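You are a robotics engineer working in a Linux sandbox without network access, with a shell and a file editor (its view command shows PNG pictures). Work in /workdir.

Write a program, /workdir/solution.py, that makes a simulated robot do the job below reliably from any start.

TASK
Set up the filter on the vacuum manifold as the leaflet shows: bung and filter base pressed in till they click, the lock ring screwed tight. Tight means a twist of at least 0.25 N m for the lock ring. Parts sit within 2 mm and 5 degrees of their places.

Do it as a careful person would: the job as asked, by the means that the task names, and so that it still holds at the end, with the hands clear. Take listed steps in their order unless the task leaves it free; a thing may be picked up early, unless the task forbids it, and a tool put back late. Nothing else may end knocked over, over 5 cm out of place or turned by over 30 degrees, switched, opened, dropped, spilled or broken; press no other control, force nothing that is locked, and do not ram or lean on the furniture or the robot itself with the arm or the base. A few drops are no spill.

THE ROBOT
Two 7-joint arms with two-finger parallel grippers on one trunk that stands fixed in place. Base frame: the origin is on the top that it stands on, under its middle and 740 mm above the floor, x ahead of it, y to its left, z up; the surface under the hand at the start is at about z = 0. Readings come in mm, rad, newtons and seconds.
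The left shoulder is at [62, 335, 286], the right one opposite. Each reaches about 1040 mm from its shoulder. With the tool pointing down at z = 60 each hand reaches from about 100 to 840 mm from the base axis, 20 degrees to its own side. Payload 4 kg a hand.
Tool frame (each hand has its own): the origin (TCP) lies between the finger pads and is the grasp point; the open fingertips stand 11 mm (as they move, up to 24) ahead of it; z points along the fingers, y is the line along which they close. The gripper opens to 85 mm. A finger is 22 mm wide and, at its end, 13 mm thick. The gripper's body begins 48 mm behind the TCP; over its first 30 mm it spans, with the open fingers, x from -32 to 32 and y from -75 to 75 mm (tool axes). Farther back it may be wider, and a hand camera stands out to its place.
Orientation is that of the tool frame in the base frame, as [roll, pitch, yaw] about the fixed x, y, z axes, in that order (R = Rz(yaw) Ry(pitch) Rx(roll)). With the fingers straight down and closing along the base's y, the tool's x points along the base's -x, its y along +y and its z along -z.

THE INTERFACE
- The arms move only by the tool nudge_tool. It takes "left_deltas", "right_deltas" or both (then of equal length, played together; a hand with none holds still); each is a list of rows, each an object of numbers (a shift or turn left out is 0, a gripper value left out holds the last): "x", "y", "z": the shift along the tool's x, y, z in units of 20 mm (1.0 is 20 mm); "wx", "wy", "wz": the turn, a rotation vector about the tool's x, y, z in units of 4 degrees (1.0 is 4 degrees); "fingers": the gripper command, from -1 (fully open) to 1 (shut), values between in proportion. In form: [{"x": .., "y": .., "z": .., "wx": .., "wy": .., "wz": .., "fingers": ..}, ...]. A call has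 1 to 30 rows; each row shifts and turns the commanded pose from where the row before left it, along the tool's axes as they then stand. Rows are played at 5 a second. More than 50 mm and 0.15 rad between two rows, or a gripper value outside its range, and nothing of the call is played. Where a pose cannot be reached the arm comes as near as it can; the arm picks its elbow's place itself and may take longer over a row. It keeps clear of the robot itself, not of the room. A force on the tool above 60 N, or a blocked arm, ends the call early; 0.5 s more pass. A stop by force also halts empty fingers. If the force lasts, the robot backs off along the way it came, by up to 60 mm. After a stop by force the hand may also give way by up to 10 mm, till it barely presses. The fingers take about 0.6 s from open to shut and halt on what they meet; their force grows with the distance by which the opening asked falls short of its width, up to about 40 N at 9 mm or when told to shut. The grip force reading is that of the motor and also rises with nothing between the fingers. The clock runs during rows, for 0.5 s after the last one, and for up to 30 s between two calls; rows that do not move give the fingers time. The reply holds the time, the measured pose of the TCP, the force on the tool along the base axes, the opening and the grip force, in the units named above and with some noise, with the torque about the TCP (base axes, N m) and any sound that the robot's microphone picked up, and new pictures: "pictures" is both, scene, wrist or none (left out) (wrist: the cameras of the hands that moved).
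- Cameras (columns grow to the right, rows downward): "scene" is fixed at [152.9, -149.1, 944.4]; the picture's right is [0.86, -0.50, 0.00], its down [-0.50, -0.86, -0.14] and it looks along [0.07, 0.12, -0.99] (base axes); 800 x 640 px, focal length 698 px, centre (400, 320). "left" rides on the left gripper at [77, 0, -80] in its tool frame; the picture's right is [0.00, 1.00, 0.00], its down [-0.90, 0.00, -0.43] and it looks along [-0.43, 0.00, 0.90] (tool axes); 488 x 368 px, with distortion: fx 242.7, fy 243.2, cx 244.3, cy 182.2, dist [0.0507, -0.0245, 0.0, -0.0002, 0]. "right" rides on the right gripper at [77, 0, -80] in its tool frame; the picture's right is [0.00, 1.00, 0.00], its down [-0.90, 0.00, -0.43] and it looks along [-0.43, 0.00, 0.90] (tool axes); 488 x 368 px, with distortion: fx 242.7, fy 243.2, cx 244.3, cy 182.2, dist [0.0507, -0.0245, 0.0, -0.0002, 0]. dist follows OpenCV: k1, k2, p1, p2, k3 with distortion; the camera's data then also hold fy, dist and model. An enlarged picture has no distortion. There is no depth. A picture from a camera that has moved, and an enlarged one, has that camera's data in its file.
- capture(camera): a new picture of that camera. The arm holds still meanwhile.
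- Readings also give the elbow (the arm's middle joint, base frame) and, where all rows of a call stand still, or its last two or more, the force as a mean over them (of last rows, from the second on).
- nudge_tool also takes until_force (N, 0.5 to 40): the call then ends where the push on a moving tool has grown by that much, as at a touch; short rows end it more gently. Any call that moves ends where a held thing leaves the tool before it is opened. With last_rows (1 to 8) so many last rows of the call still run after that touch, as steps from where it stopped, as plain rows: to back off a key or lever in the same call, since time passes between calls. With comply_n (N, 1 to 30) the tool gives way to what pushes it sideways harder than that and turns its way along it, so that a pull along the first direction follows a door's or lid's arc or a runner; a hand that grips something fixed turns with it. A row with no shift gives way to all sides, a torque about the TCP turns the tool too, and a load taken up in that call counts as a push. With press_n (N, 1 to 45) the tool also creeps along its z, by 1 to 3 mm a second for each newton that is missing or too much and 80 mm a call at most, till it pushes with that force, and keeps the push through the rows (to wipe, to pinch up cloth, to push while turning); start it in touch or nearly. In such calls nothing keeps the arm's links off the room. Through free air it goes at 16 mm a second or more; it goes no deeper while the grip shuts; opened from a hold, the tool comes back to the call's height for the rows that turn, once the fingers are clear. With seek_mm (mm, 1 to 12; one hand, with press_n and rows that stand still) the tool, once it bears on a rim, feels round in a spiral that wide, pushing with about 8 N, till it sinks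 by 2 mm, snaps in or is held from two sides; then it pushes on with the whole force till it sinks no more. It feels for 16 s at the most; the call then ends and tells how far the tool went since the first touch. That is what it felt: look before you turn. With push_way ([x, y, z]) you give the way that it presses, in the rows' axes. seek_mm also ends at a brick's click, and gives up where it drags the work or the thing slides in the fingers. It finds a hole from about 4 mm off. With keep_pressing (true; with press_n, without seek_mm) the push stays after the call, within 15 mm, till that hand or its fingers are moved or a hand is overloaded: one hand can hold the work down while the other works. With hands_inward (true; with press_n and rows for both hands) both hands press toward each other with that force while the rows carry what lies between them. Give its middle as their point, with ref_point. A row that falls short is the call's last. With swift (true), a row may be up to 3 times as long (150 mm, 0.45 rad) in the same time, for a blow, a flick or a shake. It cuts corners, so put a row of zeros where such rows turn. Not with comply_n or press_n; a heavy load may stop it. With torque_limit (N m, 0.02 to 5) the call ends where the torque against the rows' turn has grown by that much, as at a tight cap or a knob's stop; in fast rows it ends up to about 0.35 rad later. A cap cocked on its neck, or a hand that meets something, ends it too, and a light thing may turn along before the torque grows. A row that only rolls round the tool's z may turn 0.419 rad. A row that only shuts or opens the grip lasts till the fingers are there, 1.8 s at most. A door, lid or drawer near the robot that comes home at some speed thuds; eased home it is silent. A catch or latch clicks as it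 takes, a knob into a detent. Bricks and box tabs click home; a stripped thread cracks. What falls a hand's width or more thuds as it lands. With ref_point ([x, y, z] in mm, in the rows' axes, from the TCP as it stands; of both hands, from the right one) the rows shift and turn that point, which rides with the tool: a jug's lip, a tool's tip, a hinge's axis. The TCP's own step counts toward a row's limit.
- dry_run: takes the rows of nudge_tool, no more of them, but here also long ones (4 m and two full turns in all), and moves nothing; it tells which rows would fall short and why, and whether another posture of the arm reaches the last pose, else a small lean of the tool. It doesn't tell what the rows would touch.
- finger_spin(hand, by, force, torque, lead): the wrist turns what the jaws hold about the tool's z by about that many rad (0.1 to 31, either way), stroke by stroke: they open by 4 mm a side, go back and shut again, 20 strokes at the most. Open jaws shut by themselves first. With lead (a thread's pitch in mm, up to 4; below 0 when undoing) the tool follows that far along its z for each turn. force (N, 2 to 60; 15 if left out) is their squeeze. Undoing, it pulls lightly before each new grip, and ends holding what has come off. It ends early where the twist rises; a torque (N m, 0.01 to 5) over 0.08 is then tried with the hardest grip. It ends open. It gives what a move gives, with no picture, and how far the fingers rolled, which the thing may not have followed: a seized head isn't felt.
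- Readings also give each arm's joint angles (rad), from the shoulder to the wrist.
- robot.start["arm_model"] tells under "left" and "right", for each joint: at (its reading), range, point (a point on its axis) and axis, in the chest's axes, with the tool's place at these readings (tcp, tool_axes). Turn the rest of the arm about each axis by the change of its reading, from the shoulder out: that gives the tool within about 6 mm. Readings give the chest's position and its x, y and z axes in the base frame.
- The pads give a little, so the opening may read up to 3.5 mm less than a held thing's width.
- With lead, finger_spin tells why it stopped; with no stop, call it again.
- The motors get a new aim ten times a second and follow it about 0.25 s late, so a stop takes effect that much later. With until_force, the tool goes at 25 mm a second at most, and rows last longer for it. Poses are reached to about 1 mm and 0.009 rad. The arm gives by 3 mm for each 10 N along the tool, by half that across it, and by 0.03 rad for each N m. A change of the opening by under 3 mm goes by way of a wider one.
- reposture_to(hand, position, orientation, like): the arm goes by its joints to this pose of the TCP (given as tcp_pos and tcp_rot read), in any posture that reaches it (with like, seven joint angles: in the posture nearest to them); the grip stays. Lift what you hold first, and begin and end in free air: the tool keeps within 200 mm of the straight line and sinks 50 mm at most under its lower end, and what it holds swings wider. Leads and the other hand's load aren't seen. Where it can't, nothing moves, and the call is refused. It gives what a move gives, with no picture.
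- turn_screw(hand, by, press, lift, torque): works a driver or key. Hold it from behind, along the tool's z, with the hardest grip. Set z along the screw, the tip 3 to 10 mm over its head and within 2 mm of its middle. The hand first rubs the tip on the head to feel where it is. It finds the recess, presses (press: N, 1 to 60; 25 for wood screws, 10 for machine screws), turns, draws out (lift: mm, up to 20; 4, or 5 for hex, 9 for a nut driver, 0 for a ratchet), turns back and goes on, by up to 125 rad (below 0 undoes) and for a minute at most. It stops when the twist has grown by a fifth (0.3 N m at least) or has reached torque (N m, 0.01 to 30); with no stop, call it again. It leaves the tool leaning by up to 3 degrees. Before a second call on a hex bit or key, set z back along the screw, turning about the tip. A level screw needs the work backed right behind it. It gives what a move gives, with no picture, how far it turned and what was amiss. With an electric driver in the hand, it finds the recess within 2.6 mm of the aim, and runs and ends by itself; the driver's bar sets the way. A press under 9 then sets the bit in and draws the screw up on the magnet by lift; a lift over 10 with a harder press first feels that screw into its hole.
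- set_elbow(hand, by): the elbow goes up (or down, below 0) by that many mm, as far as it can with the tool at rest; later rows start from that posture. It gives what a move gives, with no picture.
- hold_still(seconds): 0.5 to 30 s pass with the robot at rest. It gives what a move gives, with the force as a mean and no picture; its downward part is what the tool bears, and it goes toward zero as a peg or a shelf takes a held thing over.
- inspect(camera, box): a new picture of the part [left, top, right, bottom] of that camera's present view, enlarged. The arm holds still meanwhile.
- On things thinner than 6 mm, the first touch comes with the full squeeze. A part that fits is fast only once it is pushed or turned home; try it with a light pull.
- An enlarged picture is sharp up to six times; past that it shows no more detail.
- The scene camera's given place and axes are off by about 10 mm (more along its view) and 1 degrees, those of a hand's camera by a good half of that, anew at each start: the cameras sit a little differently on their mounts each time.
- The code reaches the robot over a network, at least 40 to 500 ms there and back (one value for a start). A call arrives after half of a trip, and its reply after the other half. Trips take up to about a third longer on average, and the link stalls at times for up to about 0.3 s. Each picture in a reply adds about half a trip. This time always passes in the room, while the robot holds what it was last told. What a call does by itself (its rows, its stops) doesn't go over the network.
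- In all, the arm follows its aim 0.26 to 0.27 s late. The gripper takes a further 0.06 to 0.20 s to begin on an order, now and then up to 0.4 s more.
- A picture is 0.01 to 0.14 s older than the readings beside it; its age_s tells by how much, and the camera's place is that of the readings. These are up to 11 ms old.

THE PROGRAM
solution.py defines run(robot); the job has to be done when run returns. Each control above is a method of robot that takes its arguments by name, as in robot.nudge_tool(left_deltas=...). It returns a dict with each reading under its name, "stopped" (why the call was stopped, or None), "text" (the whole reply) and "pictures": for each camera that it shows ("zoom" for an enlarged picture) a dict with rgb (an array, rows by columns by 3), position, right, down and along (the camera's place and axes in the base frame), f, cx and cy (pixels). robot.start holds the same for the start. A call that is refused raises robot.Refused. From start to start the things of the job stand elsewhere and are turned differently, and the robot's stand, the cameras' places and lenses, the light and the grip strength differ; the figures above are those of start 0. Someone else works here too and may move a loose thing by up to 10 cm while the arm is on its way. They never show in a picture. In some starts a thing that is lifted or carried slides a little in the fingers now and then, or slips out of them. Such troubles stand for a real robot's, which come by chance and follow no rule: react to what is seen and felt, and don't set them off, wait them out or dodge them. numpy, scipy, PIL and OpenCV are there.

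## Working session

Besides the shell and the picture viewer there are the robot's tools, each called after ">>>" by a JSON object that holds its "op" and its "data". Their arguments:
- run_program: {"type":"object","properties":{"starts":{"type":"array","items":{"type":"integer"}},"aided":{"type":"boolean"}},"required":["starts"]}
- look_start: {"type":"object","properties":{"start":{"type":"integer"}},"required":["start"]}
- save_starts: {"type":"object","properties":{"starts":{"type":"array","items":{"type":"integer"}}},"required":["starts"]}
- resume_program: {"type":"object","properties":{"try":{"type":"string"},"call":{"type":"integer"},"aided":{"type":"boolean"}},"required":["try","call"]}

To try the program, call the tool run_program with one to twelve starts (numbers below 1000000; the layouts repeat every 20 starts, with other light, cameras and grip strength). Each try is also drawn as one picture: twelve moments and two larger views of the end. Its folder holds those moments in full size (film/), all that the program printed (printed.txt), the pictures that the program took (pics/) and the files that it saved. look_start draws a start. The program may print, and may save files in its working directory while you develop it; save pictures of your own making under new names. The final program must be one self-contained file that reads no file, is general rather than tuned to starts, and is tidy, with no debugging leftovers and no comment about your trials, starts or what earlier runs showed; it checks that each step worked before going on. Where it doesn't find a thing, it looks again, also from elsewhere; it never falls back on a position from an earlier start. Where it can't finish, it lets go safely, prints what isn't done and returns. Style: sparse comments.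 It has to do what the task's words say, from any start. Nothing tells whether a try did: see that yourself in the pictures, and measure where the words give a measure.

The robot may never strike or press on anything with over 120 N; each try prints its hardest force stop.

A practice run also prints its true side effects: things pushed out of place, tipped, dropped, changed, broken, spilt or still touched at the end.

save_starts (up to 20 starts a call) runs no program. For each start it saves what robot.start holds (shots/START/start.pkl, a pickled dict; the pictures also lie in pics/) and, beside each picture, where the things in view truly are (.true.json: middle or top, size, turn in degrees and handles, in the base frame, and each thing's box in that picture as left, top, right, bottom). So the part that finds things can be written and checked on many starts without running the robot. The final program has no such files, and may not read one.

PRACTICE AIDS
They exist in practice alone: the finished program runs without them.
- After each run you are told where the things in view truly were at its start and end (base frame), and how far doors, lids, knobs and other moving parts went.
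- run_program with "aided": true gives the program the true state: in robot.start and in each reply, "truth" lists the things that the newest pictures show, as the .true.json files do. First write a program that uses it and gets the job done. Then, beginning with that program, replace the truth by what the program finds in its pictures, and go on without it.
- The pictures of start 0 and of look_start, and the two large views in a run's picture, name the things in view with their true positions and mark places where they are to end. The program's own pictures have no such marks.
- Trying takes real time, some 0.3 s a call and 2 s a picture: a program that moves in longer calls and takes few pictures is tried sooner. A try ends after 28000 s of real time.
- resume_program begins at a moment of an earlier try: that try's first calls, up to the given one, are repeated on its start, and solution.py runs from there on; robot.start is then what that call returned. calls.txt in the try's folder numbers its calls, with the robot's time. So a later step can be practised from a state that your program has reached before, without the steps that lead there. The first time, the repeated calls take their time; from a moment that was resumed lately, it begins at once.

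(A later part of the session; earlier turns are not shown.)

View /workdir/tmp/a.png

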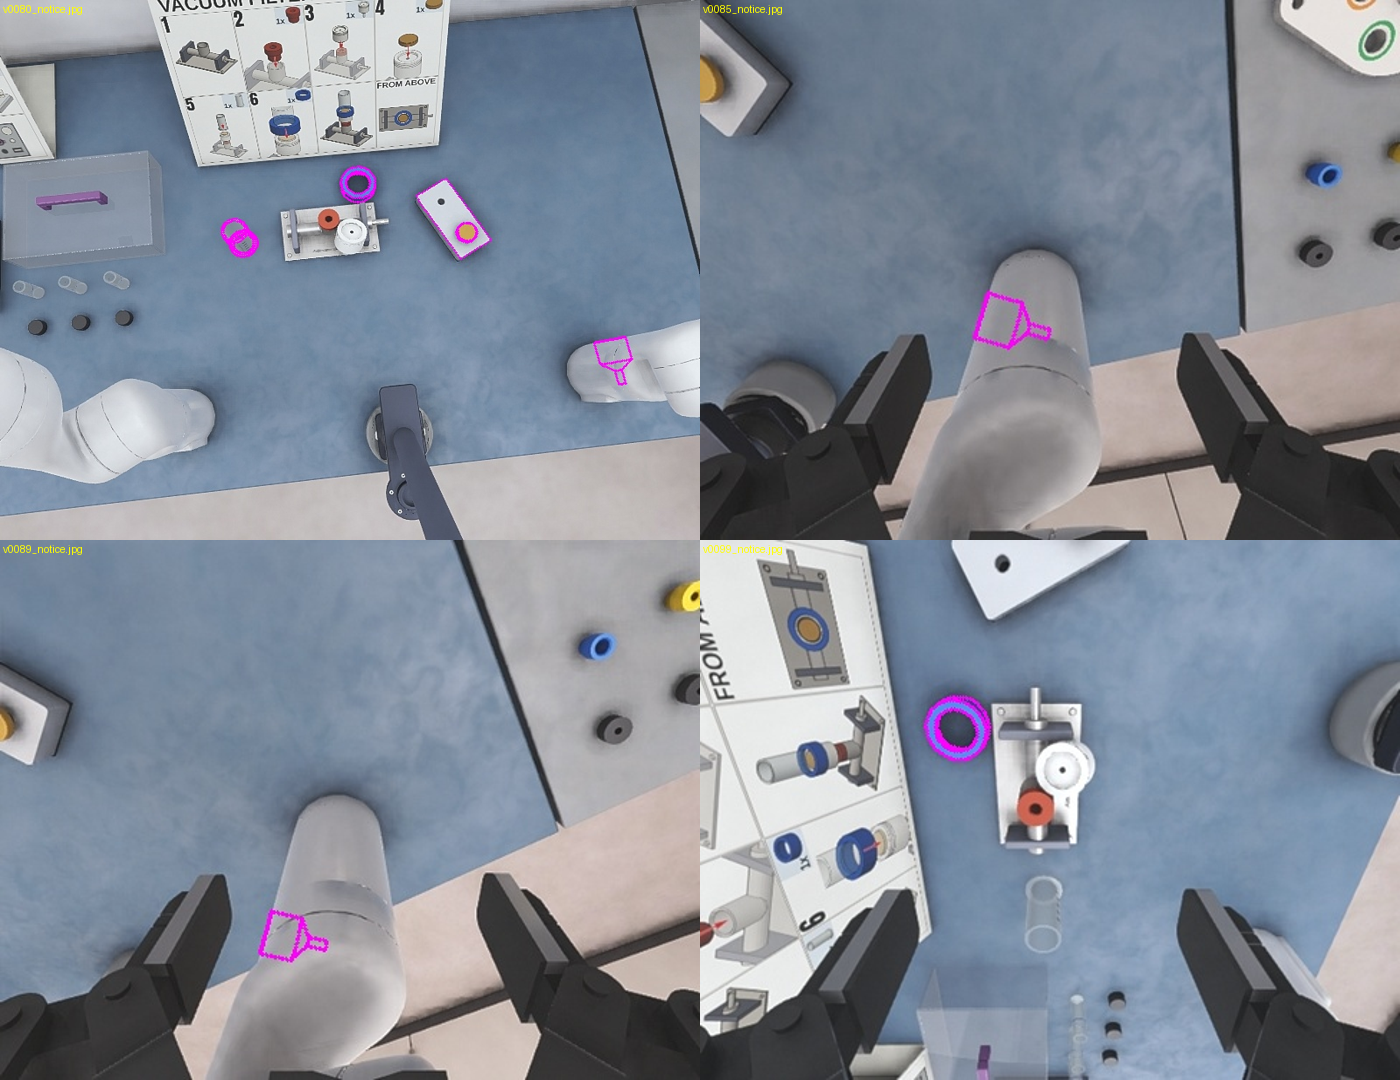

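```bash
cd /workdir && ls && wc -l src/*.py && cat src/f_job.py
```

```text
build.py
dev.py
e1.py
e2.py
e3.py
e4.py
e5.py
e6.py
e7.py
e8.py
ed.py
fake.py
lg.sh
meas.py
mont.py
pics
runs
shots
solution.py
src
start0
t10.py
t11.py
t12.py
t13.py
t14.py
t15.py
t16.py
t17.py
t18.py
t19.py
t2.py
t20.py
t21.py
t22.py
t23.py
t24.py
t25.py
t26.py
t27.py
t28.py
t29.py
t3.py
t30.py
t31.py
t32.py
t33.py
t34.py
t35.py
t4.py
t5.py
t6.py
t7.py
t8.py
t9.py
t_kin.py
tmp
tv.py
x0.py
x1.py
x2.py
x3.py
x4.py
  107 src/a_base.py
  139 src/b_things.py
  141 src/c_view.py
  176 src/d_arm.py
  164 src/e_plan.py
  536 src/f_job.py
 1263 total


# ---------------------------------------------------------------- the job

BENCH, REACH = np.array([(-20, -360), (600, 380)]), np.array([(-100, -620), (740, 620)])
STATIONS = grid((120, -430), (560, 450), 220)
PARKS = np.array([(400, 540, 410), (400, 330, 410), (350, 240, 410), (280, 200, 410)])
HEADINGS = range(0, 360, 15)
# Turns of the hand, and the port's place in the tool frame, for finding how a hand's camera sits.
SIGHTS = [(0, (20, 0, 190)), (-80, (20, 50, 170)), (-80, (0, -15, 70)), (0, (-20, 10, 55)), (80, (5, 10, 70)),
          (80, (25, -55, 170))]
PECKS = [np.zeros(3)] * 2 + [leaning(a)[:, 0] * r for r, n in ((0.7, 6), (1.4, 10)) for a in np.arange(n) * 360 / n]
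STROKE, RING_GRIP = 36.0, 26.0


def best_of(fits):
    return max(fits, key=lambda fit: fit[0])


def points_down(hand):
    return tilt_of(hand) > 110


def holding(hand, grip, foot, spin=0, along=UP):
    """The hand's pose that puts the gripped part's foot there, with its axis turned the shortest way to along."""
    axes = (hand @ grip)[:3, :3]
    swing = unit(np.cross(axes[:, 2], along)) * np.arccos(np.clip(axes[:, 2] @ along, -1, 1))
    return pose(foot, leaning(spin) @ turn(swing) @ axes) @ np.linalg.inv(grip)


class Job:
    def __init__(self, robot):
        self.link = Link(robot)
        self.arms = left, right = Arm(self.link, "left"), Arm(self.link, "right")
        left.other, right.other = right, left
        self.things, self.stack, self.scene_error = {}, [], np.zeros(3)
        self.planner = Planner(self.arms, self.things)
        self.travel = self.planner.travel
        self.axis, self.tight, self.shaken, self.mistaken = None, False, False, []

    # Finding things

    def park(self, arm):
        """Takes the hand out of the way; it stays near the trunk as long as the room isn't known."""
        places = PARKS[0 if "manifold" in self.things else -1:] * (1, arm.outward, 1)
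        if np.linalg.norm(places - arm.pose[:3, 3], axis=1).min() > 20:
            self.travel([Choice(arm, [pose(place, tool_axes(h * arm.outward))], 40 * k)
                         for k, place in enumerate(places) for h in (-60, -30, 0)], 85)
        arm.parked = arm.berth()

    def loose(self):
        return [name for name in PARTS if name not in self.stack]

    def places(self, name, spots):
        """Where the thing may rest, as (spots, floor): on the table in front of the leaflet, or on another thing."""
        points, free, raised = np.pad(spots, ((0, 0), (0, 1))), np.ones(len(spots), bool), []

        def gaps(other, block=0):
            return SHAPES[other].blocks[block].placed(self.things[other]).gaps(points)

        if name != "leaflet" and "leaflet" in self.things:
            local = carried(np.linalg.inv(self.things["leaflet"]), points)
            free = (local[:, 0] < -5) | (abs(local[:, 1]) > 220)
        if name == "stand":
            free &= gaps("manifold") > 25
        if name in PARTS:
            free &= gaps("manifold", 1) > SHAPES[name].radius - 8
            raised.append((spots[free & (gaps("manifold") < 1)], PLATE_TOP))
            free &= gaps("manifold") > 1e-6
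        if name in PARTS and "stand" in self.things:
            free &= gaps("stand") > 8
            raised.append((spots[gaps("stand") <= 8], POST_TOP if name == "disc" else STAND_TOP))
        if name in self.loose()[:1] and self.shaken:
            on_stack = spots[np.linalg.norm(points - self.axis, axis=1) < 25]
            raised += [(on_stack, PARTS[name].seat + more) for more in (0, PARTS[name].entry)]
        return [(spots[free], 0)] + raised

    def notice(self, view, names, area, wanted=None):
        """Looks for the things over the area; gives the names of those that it sees."""
        seen = []
        for name in names:
            shape, known = SHAPES[name], self.things.get(name)
            aside = known is not None and name != wanted
            if aside and not (abs(known[:2, 3] - area.mean(0)) < np.ptp(area, axis=0) / 2).all():
                continue
            step = 1.2 * shape.spacing
            places = self.places(name, grid(*area, step))
            fit = (0, None) if known is None else view.fit(shape, known, reach=6)
            for tilts in (shape.tilts[:2], () if aside else shape.tilts[2:]):
                if tilts and (fit[0] < SURE or (name == wanted and name in PARTS and 0 in tilts)):
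                    found = best_of(view.search(shape, spots, step, [floor], tilts) for spots, floor in places)
                    fit = fit if aside and found[0] < SURE else best_of([fit, found])
            if fit[0] > SURE or (fit[0] > SEEN and all(np.linalg.norm((fit[1] - T)[:2, 3]) > 25 for T in self.mistaken)):
                self.things[name] = fit[1]
                seen.append(name)
        return seen

    def survey(self, names, wanted=None):
        view = self.link.view("scene", shifted(camera_of(self.link.robot.start["pictures"]["scene"]), -self.scene_error))
        seen = self.notice(view, names, BENCH, wanted)
        return seen + self.notice(view, [wanted], REACH, wanted) if wanted and wanted not in seen else seen

    def look_for(self, name, choices=()):
        """Brings a hand over the thing: by one of the choices or else from place to place; gives that arm."""
        names = ["stand"] + self.loose() if name in PARTS else [name]
        last = self.things[name][:2, 3] if name in self.things else BENCH.mean(0)
        stations = [s for s in STATIONS if "manifold" in self.things or np.linalg.norm(s) < 420]
        for spot in [None] * bool(choices) + sorted(stations, key=lambda s: np.linalg.norm(s - last)):
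            if spot is not None:
                arm = self.arms[int(spot[1] < 0)]
                self.park(arm.other)
                choices = [Choice(arm, [pose((*spot, 290), tool_axes(h))]) for h in HEADINGS[::2]]
            with suppress(NoWay):
                arm = self.travel(choices, 85).arm
                under = at_height(arm.pose @ pose((-15, 0, 0)), 0)[:3, 3]
                if name in self.notice(arm.look(under), names, under[:2] + [[-170], [170]], name):
                    return arm
                self.things.pop(name, None)
        self.mistaken.clear()
        raise Failed(f"the {name} is nowhere to be seen")

    def find_port(self):
        """Finds the port, and by it how the cameras really sit."""
        from_scene = "manifold" in self.survey(["leaflet", "manifold"])
        if not from_scene:
            self.look_for("manifold")
        first_guess = self.things["manifold"][:3, 3]
        port, sights = first_guess + UP * PORT_TOP, []
        for arm in self.arms:
            self.park(arm.other)
            ahead = heading_of(port - arm.points[1])
            for swing, place in SIGHTS:
                self.travel([Choice(arm, [pose(port, tool_axes(ahead + swing + more)) @ pose(-np.array(place))], abs(more))
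                             for more in (0, -20, 20, -40, 40)])
                if not sights:
                    if not self.notice(arm.look(port, 150), ["manifold"], port[:2] + [[-60], [60]], "manifold"):
                        self.look_for("manifold")
                    port = self.things["manifold"][:3, 3] + UP * PORT_TOP
                view = arm.look(port, 36)
                score, T = view.search(SHAPES["port"], grid(port[:2] - 18, port[:2] + 18, 1.5), 1.5, (-8, -4, 0, 4, 8))
                if T is not None:
                    score, T = view.fit(SHAPES["port"], T, (50, 50, 30, 1e-4, 1e-4, 1), reach=1.2)
                if score > SEEN:
                    sights.append((arm, arm.pose, unit(T[:3, 3] + UP * PORT_TOP - view.eye) @ view.axes))
                    port, misses = self.adjust_cameras(port, sights)
            if not sights or sum(s[0] is arm and miss < 0.6 for s, miss in zip(sights, misses)) < 4:
                raise Failed(f"the {arm.side} hand doesn't see the port well")
        self.axis = port * (1, 1, 0)
        self.things["port"], self.things["manifold"] = pose(self.axis), pose(self.axis, self.things["manifold"][:3, :3])
        self.scene_error = (first_guess - self.axis) * from_scene
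        if "leaflet" in self.things:
            self.things["leaflet"] = shifted(self.things["leaflet"], -self.scene_error)

    def adjust_cameras(self, port, sights):
        """Sets the cameras' mount errors so that all lines of sight meet in the port; gives it and how far each misses."""
        def misses(x):
            for arm, error in zip(self.arms, x[2:].reshape(2, 6)):
                arm.mount_error = pose(4 * error[:3], turn(0.007 * error[3:]))
            seen = [(carried(np.linalg.inv(T @ arm.mount @ arm.mount_error), np.r_[x[:2], PORT_TOP]), way)
                    for arm, T, way in sights]
            return np.array([np.cross(point, way) for point, way in seen])

        x = least_squares(lambda x: np.r_[misses(x).ravel() / 0.1, x[2:]], np.r_[port[:2], np.zeros(12)],
                          loss="soft_l1", f_scale=2).x
        return np.r_[x[:2], PORT_TOP], np.linalg.norm(misses(x), axis=1)

    # Handling parts

    def grips(self, name, T, arms):
        """The choices for taking the part in this pose, each with a stop over it and the grip."""
        waists, tilt, along = PARTS[name].waists, tilt_of(T), heading_of(T[:3, 2])
        if tilt < 45:
            # A leaning hand holds with the lower corners of its pads.
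            grips = [(pose(carried(T, UP * (waists[0] + abs(lean) / 25)), tool_axes(h, lean)) @ pose((8 * np.sign(lean), 0, -20)),
                      2 * abs(lean)) for h in HEADINGS for lean in (0, 25, -25, 45)]
        else:
            leans = ([(h, lean, 0) for h in HEADINGS[::2] for lean in (-30, -45, 45, 60)] if tilt > 135 else
                     [(along, -30, 0), (along, -45, 0), (along + 180, 45, 0), (along + 180, 60, 0)])
            leans += [(h, lean, 200) for h in (HEADINGS[::2] if tilt > 135 else (along, along + 180)) for lean in (0, 25)]
            point = carried(T, UP * waists[1 + int(tilt > 135)])
            grips = [(pose(point, tool_axes(h, lean)) @ pose(UP * -15), cost) for h, lean, cost in leans]

        def to_stack(G):
            for spin in (0, 45, -45, 90, -90, 135, -135):
                home = holding(G, np.linalg.inv(G) @ T, self.axis + UP * PARTS[name].seat, spin)
                z = home[2, 3] + PARTS[name].entry + 45
                yield [at_height(G, z), at_height(home, z), home]

        return [Choice(arm, [at_height(G, SHAPES[name].span(T)[1] + 48), G], cost, to_stack if tilt < 135 else None)
                for G, cost in grips for arm in arms]

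    def on_stack(self, name):
        return name in self.things and np.linalg.norm(self.things[name][:2, 3] - self.axis[:2]) < 30

    def touching(self, name):
        return [name] + ["port", *self.stack] * int(self.on_stack(name))

    def go_over(self, name):
        """Finds the part and brings a hand over it; gives that arm and the stops of its grip."""
        choices, opening = [], SHAPES[name].gape
        if name in self.things:
            T = self.things[name]
            over = at_height(pose(SHAPES[name].centre(T)), max(250, SHAPES[name].span(T)[1] + 130))[:3, 3]
            choices = [Choice(arm, [pose(over, tool_axes(h)) @ pose((aside, 0, 0))], aside / 5)
                       for arm in self.arms for h in HEADINGS for aside in (0, 90)]
            with suppress(NoWay):
                best = self.planner.plan(self.grips(name, T, self.arms), opening, self.touching(name))[0]
                choices = [c._replace(cost=c.cost + angle_between(best.stops[0], c.stops[0]) / 5)
                           for c in choices if c.arm is best.arm]
        finder = self.look_for(name, choices)
        for arms in ([finder], self.arms):
            with suppress(NoWay):
                return self.travel(self.grips(name, self.things[name], arms), opening, self.touching(name))[:2]
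            self.park(finder)
        raise NoGrip(f"the fingers have no room at the {name}")

    def make_room(self, name):
        """Takes away a loose part that stands in the way of gripping this one."""
        T = self.things[name]
        grips, hand = self.grips(name, T, self.arms), hand_balls(SHAPES[name].gape)
        for other in self.loose()[1:]:
            near = other in self.things and np.linalg.norm((self.things[other] - T)[:3, 3]) < 200
            if near and self.planner.foresee(grips, hand, self.planner.blocks([name, other])) < np.inf:
                with suppress(NoGrip):
                    return self.put_down(self.take(other))
        self.mistaken.append(self.things.pop(name))
        raise Failed(f"the {name} can't be reached")

    def take(self, name):
        shape = SHAPES[name]
        arm, stops = self.go_over(name)
        expected = self.things[name]
        view = arm.look(shape.centre(expected), np.hypot(shape.radius, shape.height / 2) + 10)
        score, T = view.fit(shape, expected)
        propped = view.fit(shape, view.fit(shape, T, LOOSE, 6)[1], LOOSE, 2)
        if propped[0] > score + 0.12:
            score, T = propped
        if score < SEEN:
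            self.mistaken.append(self.things.pop(name))
            raise Failed(f"the {name} isn't where it seemed to be")
        self.things[name] = T
        over, G = (T @ np.linalg.inv(expected) @ stop for stop in stops)
        try:
            for share in (0.3, 0.8, 1, 1):
                arm.move([between(over, G, share)], stride=5, until_force=5)
        except Stopped:
            if arm.halted_at[2, 3] > G[2, 3] + 5:
                raise
            arm.move([shifted(arm.halted_at, UP * 1.5)], stride=5)
        arm.pinch(name)
        held = np.linalg.inv(arm.pose) @ T
        arm.load, arm.width = name, arm.read("opening")
        arm.grip = pose(held[:3, 3] * (1, 0, 1), turn([0, np.arctan2(held[0, 2], held[2, 2]), 0]))
        arm.move([shifted(arm.pose, UP * 15)], stride=5)
        arm.move([shifted(arm.pose, UP * (70 if self.on_stack(name) else 40))])
        return arm

    def gauge_grip(self, arm):
        """Looks how the part now sits in the fingers, where it may have slid or swung."""
        shape, T = SHAPES[arm.load], arm.pose @ arm.grip
        view = arm.look(shape.centre(T), np.hypot(shape.radius, shape.height / 2) + 15)
        best = (SEEN, T)
        for swings in ((0,), (-0.06, 0.06, -0.14, 0.14)):
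            for swing, slid in product(swings if best[0] < SURE else (), range(0, 13, 2)):
                guess = shifted(arm.pose @ pose(UP * 12, turn([0, swing, 0])) @ shifted(arm.grip, UP * -12), UP * -slid)
                best = best_of([best, view.fit(shape, guess, (1, 0.3, 3, 1e-4, 0.01, 1e-4), 2, arm.pose[:3, :3])])
        arm.grip = np.linalg.inv(arm.pose) @ best[1]

    def let_go(self, arm, push=0.0):
        """Takes the load off the part, opens and goes up."""
        name, arm.load = arm.load, None
        self.things[name] = arm.pose @ arm.grip
        arm.shift(np.r_[0.3 * arm.force[:2], 0.3 * max(push, 0)])
        arm.fingers(SHAPES[name].gape - 2)
        arm.move([at_height(arm.pose, max(arm.pose[2, 3], SHAPES[name].span(self.things[name])[1]) + 45)], stride=15)

    def put_down(self, arm):
        """Sets the held part on a free spot; if it isn't upright, a quarter turn nearer to that where the hand can."""
        shape = SHAPES[arm.load]
        self.gauge_grip(arm)
        T = arm.pose @ arm.grip
        turns = [(UP if tilt_of(T) < 135 else -unit(arm.pose[:3, 2] * (1, 1, 0)), 0), (T[:3, 2], 400)]
        spots, blocks = np.pad(grid((140, -300), (500, 300), 20), ((0, 0), (0, 1))), self.planner.blocks()
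        room = np.min([block.gaps(spots + UP * 5) for block in blocks[1:]], axis=0)
        room = np.minimum(room, cdist(spots[:, :2], [a.points[1, :2] for a in self.arms]).min(1) - 170)
        hand, choices = hand_balls(shape.gape), []
        for _ in range(12):
            k = np.argmax(np.minimum(room, 130) - np.linalg.norm(spots - T[:3, 3] * (1, 1, 0), axis=1) / 10)
            for spin, (along, cost) in product(HEADINGS[::2], turns):
                G = holding(arm.pose, arm.grip, spots[k], spin, along)
                G = shifted(G, spots[k] - shape.centre(G @ arm.grip) * (1, 1, 0) - UP * shape.span(G @ arm.grip)[0])
                if points_down(G) and arm.postures(G, (-30, 0, 30)):
                    if 45 < tilt_of(G @ arm.grip) < 135:
                        cost += self.planner.foresee(self.grips(arm.load, G @ arm.grip, self.arms), hand, blocks)
                    choices.append(Choice(arm, [shifted(G, UP * 90), G], cost + 0.5 * max(110 - room[k], 0)))
            room[np.linalg.norm(spots - spots[k], axis=1) < 70] = 0
        try:
            G = self.travel(choices).stops[-1]
        except NoWay:
            G = shifted(arm.pose, UP * -shape.span(arm.pose @ arm.grip)[0])
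        arm.play(steps(arm.pose, [shifted(G, UP * 8)], 5), rest=3, until_force=3)
        self.sink(arm, G[2, 3] - 6, lambda: 1.5)
        self.let_go(arm)

    def sink(self, arm, z, limit):
        """Lowers the hand toward z, giving way sideways, till it pushes with limit(); gives that push."""
        tare, force, touching = arm.force.clip(-1, 1), np.zeros(3), False
        for _ in range(60):
            left = arm.pose[2, 3] - z
            if left < 0.2 or force[2] > limit():
                break
            give = 0.25 * force[:2] * (np.linalg.norm(force[:2]) > 0.6)
            if touching or left < 4:
                stopped = arm.shift(np.r_[give, -0.7])
            else:
                stopped = arm.shift(np.r_[give, -min(left - 3.5, 12)], stride=1, until_force=2.5)
            force = arm.force - tare
            touching = stopped or force[2] > 1
        return force[2]

    def insert(self, arm):
        """Lowers the held part onto the stack, feeling round for the way in, and lets go."""
        name, heard = arm.load, len(self.link.sounds)
        part = PARTS[name]
        foot = self.axis + UP * (part.seat + part.drop)
        homes = [holding(arm.pose, arm.grip, foot, spin) for spin in HEADINGS]
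        self.travel([Choice(arm, [shifted(G, UP * (part.entry + 45)), G]) for G in homes], touching=["port", *self.stack])
        for k, peck in enumerate(PECKS):
            afresh = k in (0, 1, 8)
            if afresh:
                arm.move([holding(arm.pose, arm.grip, foot + UP * (part.entry + 45))], stride=10)
                self.gauge_grip(arm)
            home = holding(arm.pose, arm.grip, foot + peck)
            for gap in (20, 11, 6, 3.5, 2)[0 if afresh else 3:]:
                if arm.play(steps(arm.pose, [shifted(home, UP * (part.entry + gap))], 5), rest=2, until_force=3):
                    break

            def short():
                return arm.pose[2, 3] - home[2, 3]

            push = self.sink(arm, home[2, 3] - 1.5 - 3 * part.clicks, lambda: 8 if part.clicks and short() < 15 else 3.5)
            if short() < 5 and "snap" in self.link.sounds[heard:] if part.clicks else short() < 3:
                return self.let_go(arm, push)
            arm.move([at_height(home, max(home[2, 3] + part.entry, arm.pose[2, 3]) + 6)], stride=3)
        arm.move([shifted(arm.pose, UP * 40)], stride=10)
        raise Failed(f"the {name} doesn't go on")

    def put_on(self, arm):
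        name, heard = arm.load, len(self.link.sounds)
        try:
            self.insert(arm)
        except Failed:
            # A part that slips over the stack may well fall into its place.
            if arm.load or np.linalg.norm(arm.pose[:2, 3] - self.axis[:2]) > 70:
                raise
            self.things[name] = pose(self.axis + UP * PARTS[name].seat)
            self.planner.withdraw(arm)
        if not ("snap" in self.link.sounds[heard:] if PARTS[name].clicks else self.sits([arm], name, PARTS[name].seat)):
            raise Failed(f"the {name} doesn't sit right")
        self.stack.append(name)

    def sits(self, arms, name, z):
        """Looks whether the part stands straight on the stack, with its foot at z."""
        top = max(SHAPES[n].span(self.things[n])[1] for n in [name] + self.stack)
        choices = [Choice(arm, [pose(self.axis + UP * (top + 45), tool_axes(h)) @ pose((45, 0, 0))])
                   for arm in arms for h in HEADINGS]
        # The funnel hides the far side of the ring.
        shape, least = SHAPES[name].above(PARTS[name].hidden), SEEN * (0.75 if name == "ring" else 1)
        for _ in range(3):
            arm = self.travel(choices, 85).arm
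            view = arm.look(self.axis + UP * (z + (shape.height + PARTS[name].hidden) / 2), 50)
            score, T = best_of(view.fit(shape, pose(self.axis + UP * (z + more)), (0.3, 0.3, 5, 0.01, 0.01, 1e-3), 1.5)
                               for more in range(0, 11, 2))
            if score > least:
                self.things[name] = T
                if abs(T[2, 3] - z) < 1.8 and tilt_of(T) < 4:
                    return True
            choices = [c for c in choices if c.arm is arm and angle_between(c.stops[0], arm.pose) > 50]
        return False

    def add_part(self):
        name = self.loose()[0]
        self.survey(["stand"] + self.loose(), name)
        if self.shaken and self.stack[2:] and not self.on_stack(name):
            top = self.stack[-1]
            if not self.sits(self.arms, top, PARTS[top].seat):
                raise Failed(f"the {self.stack.pop()} has left its place")
            self.clear_hands()
        try:
            arm = self.take(name)
        except NoGrip:
            return self.make_room(name)
        self.shaken, tilt = False, tilt_of(arm.pose @ arm.grip)
        # The base would hardly stay standing on its stem, so it goes from lying straight into the bung.
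        if tilt < 45 or (tilt < 135 and name == "base" and points_down(holding(arm.pose, arm.grip, self.axis))):
            self.put_on(arm)
        else:
            self.put_down(arm)

    # Screwing

    def from_side(self, heading, tilt, z, back):
        return pose(self.axis + UP * z - leaning(heading)[:, 0] * back, tool_axes(heading, tilt))

    def screwed(self, T, degrees):
        """The pose after a right-hand turn down the stack's thread."""
        return pose(self.axis - UP * PITCH * degrees / 360, leaning(-degrees)) @ shifted(T, -self.axis)

    def side_grips(self, arms, tilts, z, back, swings=()):
        """The choices for reaching in at the stack, each arm from its own side, which leaves room for the other."""
        choices = []
        for arm, heading, tilt in product(arms, range(80, 201, 6), tilts):
            G = self.from_side(-arm.outward * heading, tilt, z, back)
            stops = [G @ pose(UP * -75), G, *(self.screwed(G, swing) for swing in swings)]
            choices.append(Choice(arm, stops, abs(tilt - tilts[0]) + abs(heading - 105) / 4))
        return choices

    def reach_in(self, choices, opening):
        arm, stops = self.travel(choices, opening, ["port", *self.stack])[:2]
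        for share in (0.4, 0.8, 1, 1):
            arm.move([between(*stops[:2], share)], stride=5, until_force=5)
        return arm, stops[1]

    def back_out(self, arm, opening):
        arm.fingers(opening)
        arm.move([arm.pose @ pose(UP * -75)], stride=10)

    def twist(self, arm):
        """The twist between the two hands, about the stack."""
        return (arm.read("moment")[2] - arm.other.read("moment")[2]) / 2

    def screw(self, arm, start):
        """Turns the ring stroke by stroke, gently till it binds and then by degrees till it is tight."""
        z, binding = self.things["ring"][2, 3], False
        for _ in range(45):
            begin = at_height(start, z + RING_GRIP)
            arm.move([self.screwed(begin, angle_between(begin, arm.pose) * k) for k in (0.75, 0.5, 0.25, 0)], opening=66)
            arm.move([begin])
            arm.pinch("ring", 0 if binding else 53)
            if binding:
                twists = []
                for _ in range(24):
                    arm.play([self.screwed(arm.pose, 0.8)], rest=3)
                    twists.append(self.twist(arm))
                    if twists[-1] > 1.4 * TWIST or sum(twist > TWIST for twist in twists) > 1:
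                        return
                binding = False
            else:
                binding = arm.play([self.screwed(arm.pose, a) for a in np.linspace(0, STROKE, 19)[1:]], torque_limit=0.18)
                binding = binding or self.twist(arm) > 0.18
                z = max(z - PITCH * angle_between(begin, arm.pose) / 360, RING_HOME)
            arm.fingers(66)
        raise Failed("the ring doesn't get tight")

    def tighten(self):
        """One hand holds the base, which would turn along, while the other screws the ring down."""
        holder, _ = self.reach_in(self.side_grips(self.arms, (72, 65), 90, 10), 64)
        arm = holder.other
        strokes = self.side_grips([arm], (58, 52), RING_HOME + RING_GRIP + 3, 10, np.linspace(0, STROKE, 4))
        try:
            holder.pinch("base")
            _, start = self.reach_in(strokes, 72)
            try:
                self.screw(arm, start)
            finally:
                self.back_out(arm, 72)
            self.park(arm)
            holder.shift(UP * 0)
            holder.shift(UP * 0.3 * self.sink(holder, holder.pose[2, 3] - 8, lambda: 8))
        finally:
            self.back_out(holder, 64)
        self.tight = self.sits([holder], "ring", RING_HOME)
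        if not self.tight:
            raise Failed("the ring isn't down on its thread")

    def latched(self):
        """A latch snaps as it takes and pops as it lets go."""
        return self.link.sounds.count("snap") - self.link.sounds.count("pop") >= 2

    def click_bung(self):
        """Pinches the bung's head under the base and presses it in again, if need be after easing it up."""
        arm, grip = self.reach_in(self.side_grips(self.arms, (60,), 80, back=24), 46)
        try:
            arm.pinch("bung")
            for lift in (0, 3):
                if not self.latched():
                    arm.shift(UP * lift, stride=1)
                    push = self.sink(arm, grip[2, 3] - 6, lambda: 6)
                    arm.shift(np.r_[0.3 * arm.force[:2], 0.2 * push])
        finally:
            self.back_out(arm, 46)
        if not self.latched():
            raise Failed("the bung didn't click")

    # The order of things

    def clear_hands(self):
        for arm in self.arms:
            if arm.load:
                self.put_down(arm)
            self.planner.withdraw(arm)
            self.park(arm)

    def next_step(self):
        if self.axis is None:
            return self.find_port
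        if self.loose():
            return self.add_part
        if not self.tight:
            return self.tighten
        return None if self.latched() else self.click_bung

    def do(self):
        troubles = 0
        self.survey(["leaflet", "manifold"])
        for _ in range(40):
            step = self.next_step()
            try:
                self.clear_hands()
                self.planner.latest.clear()
                if step is None:
                    break
                step()
            except (Failed, self.link.robot.Refused) as trouble:
                print(f"Trouble: {trouble}.")
                troubles, self.shaken = troubles + 1, True
                self.planner.failed += self.planner.latest
                if troubles > 10:
                    break
        undone = ([f"the {name} isn't on" for name in self.loose()] + ["the ring isn't tight"] * (not self.tight)
                  + ["the bung or the base isn't clicked in"] * (not self.latched()))
        print("Not done: " + "; ".join(undone) + "." if undone else "The filter is set up.")


def run(robot):
    Job(robot).do()
```

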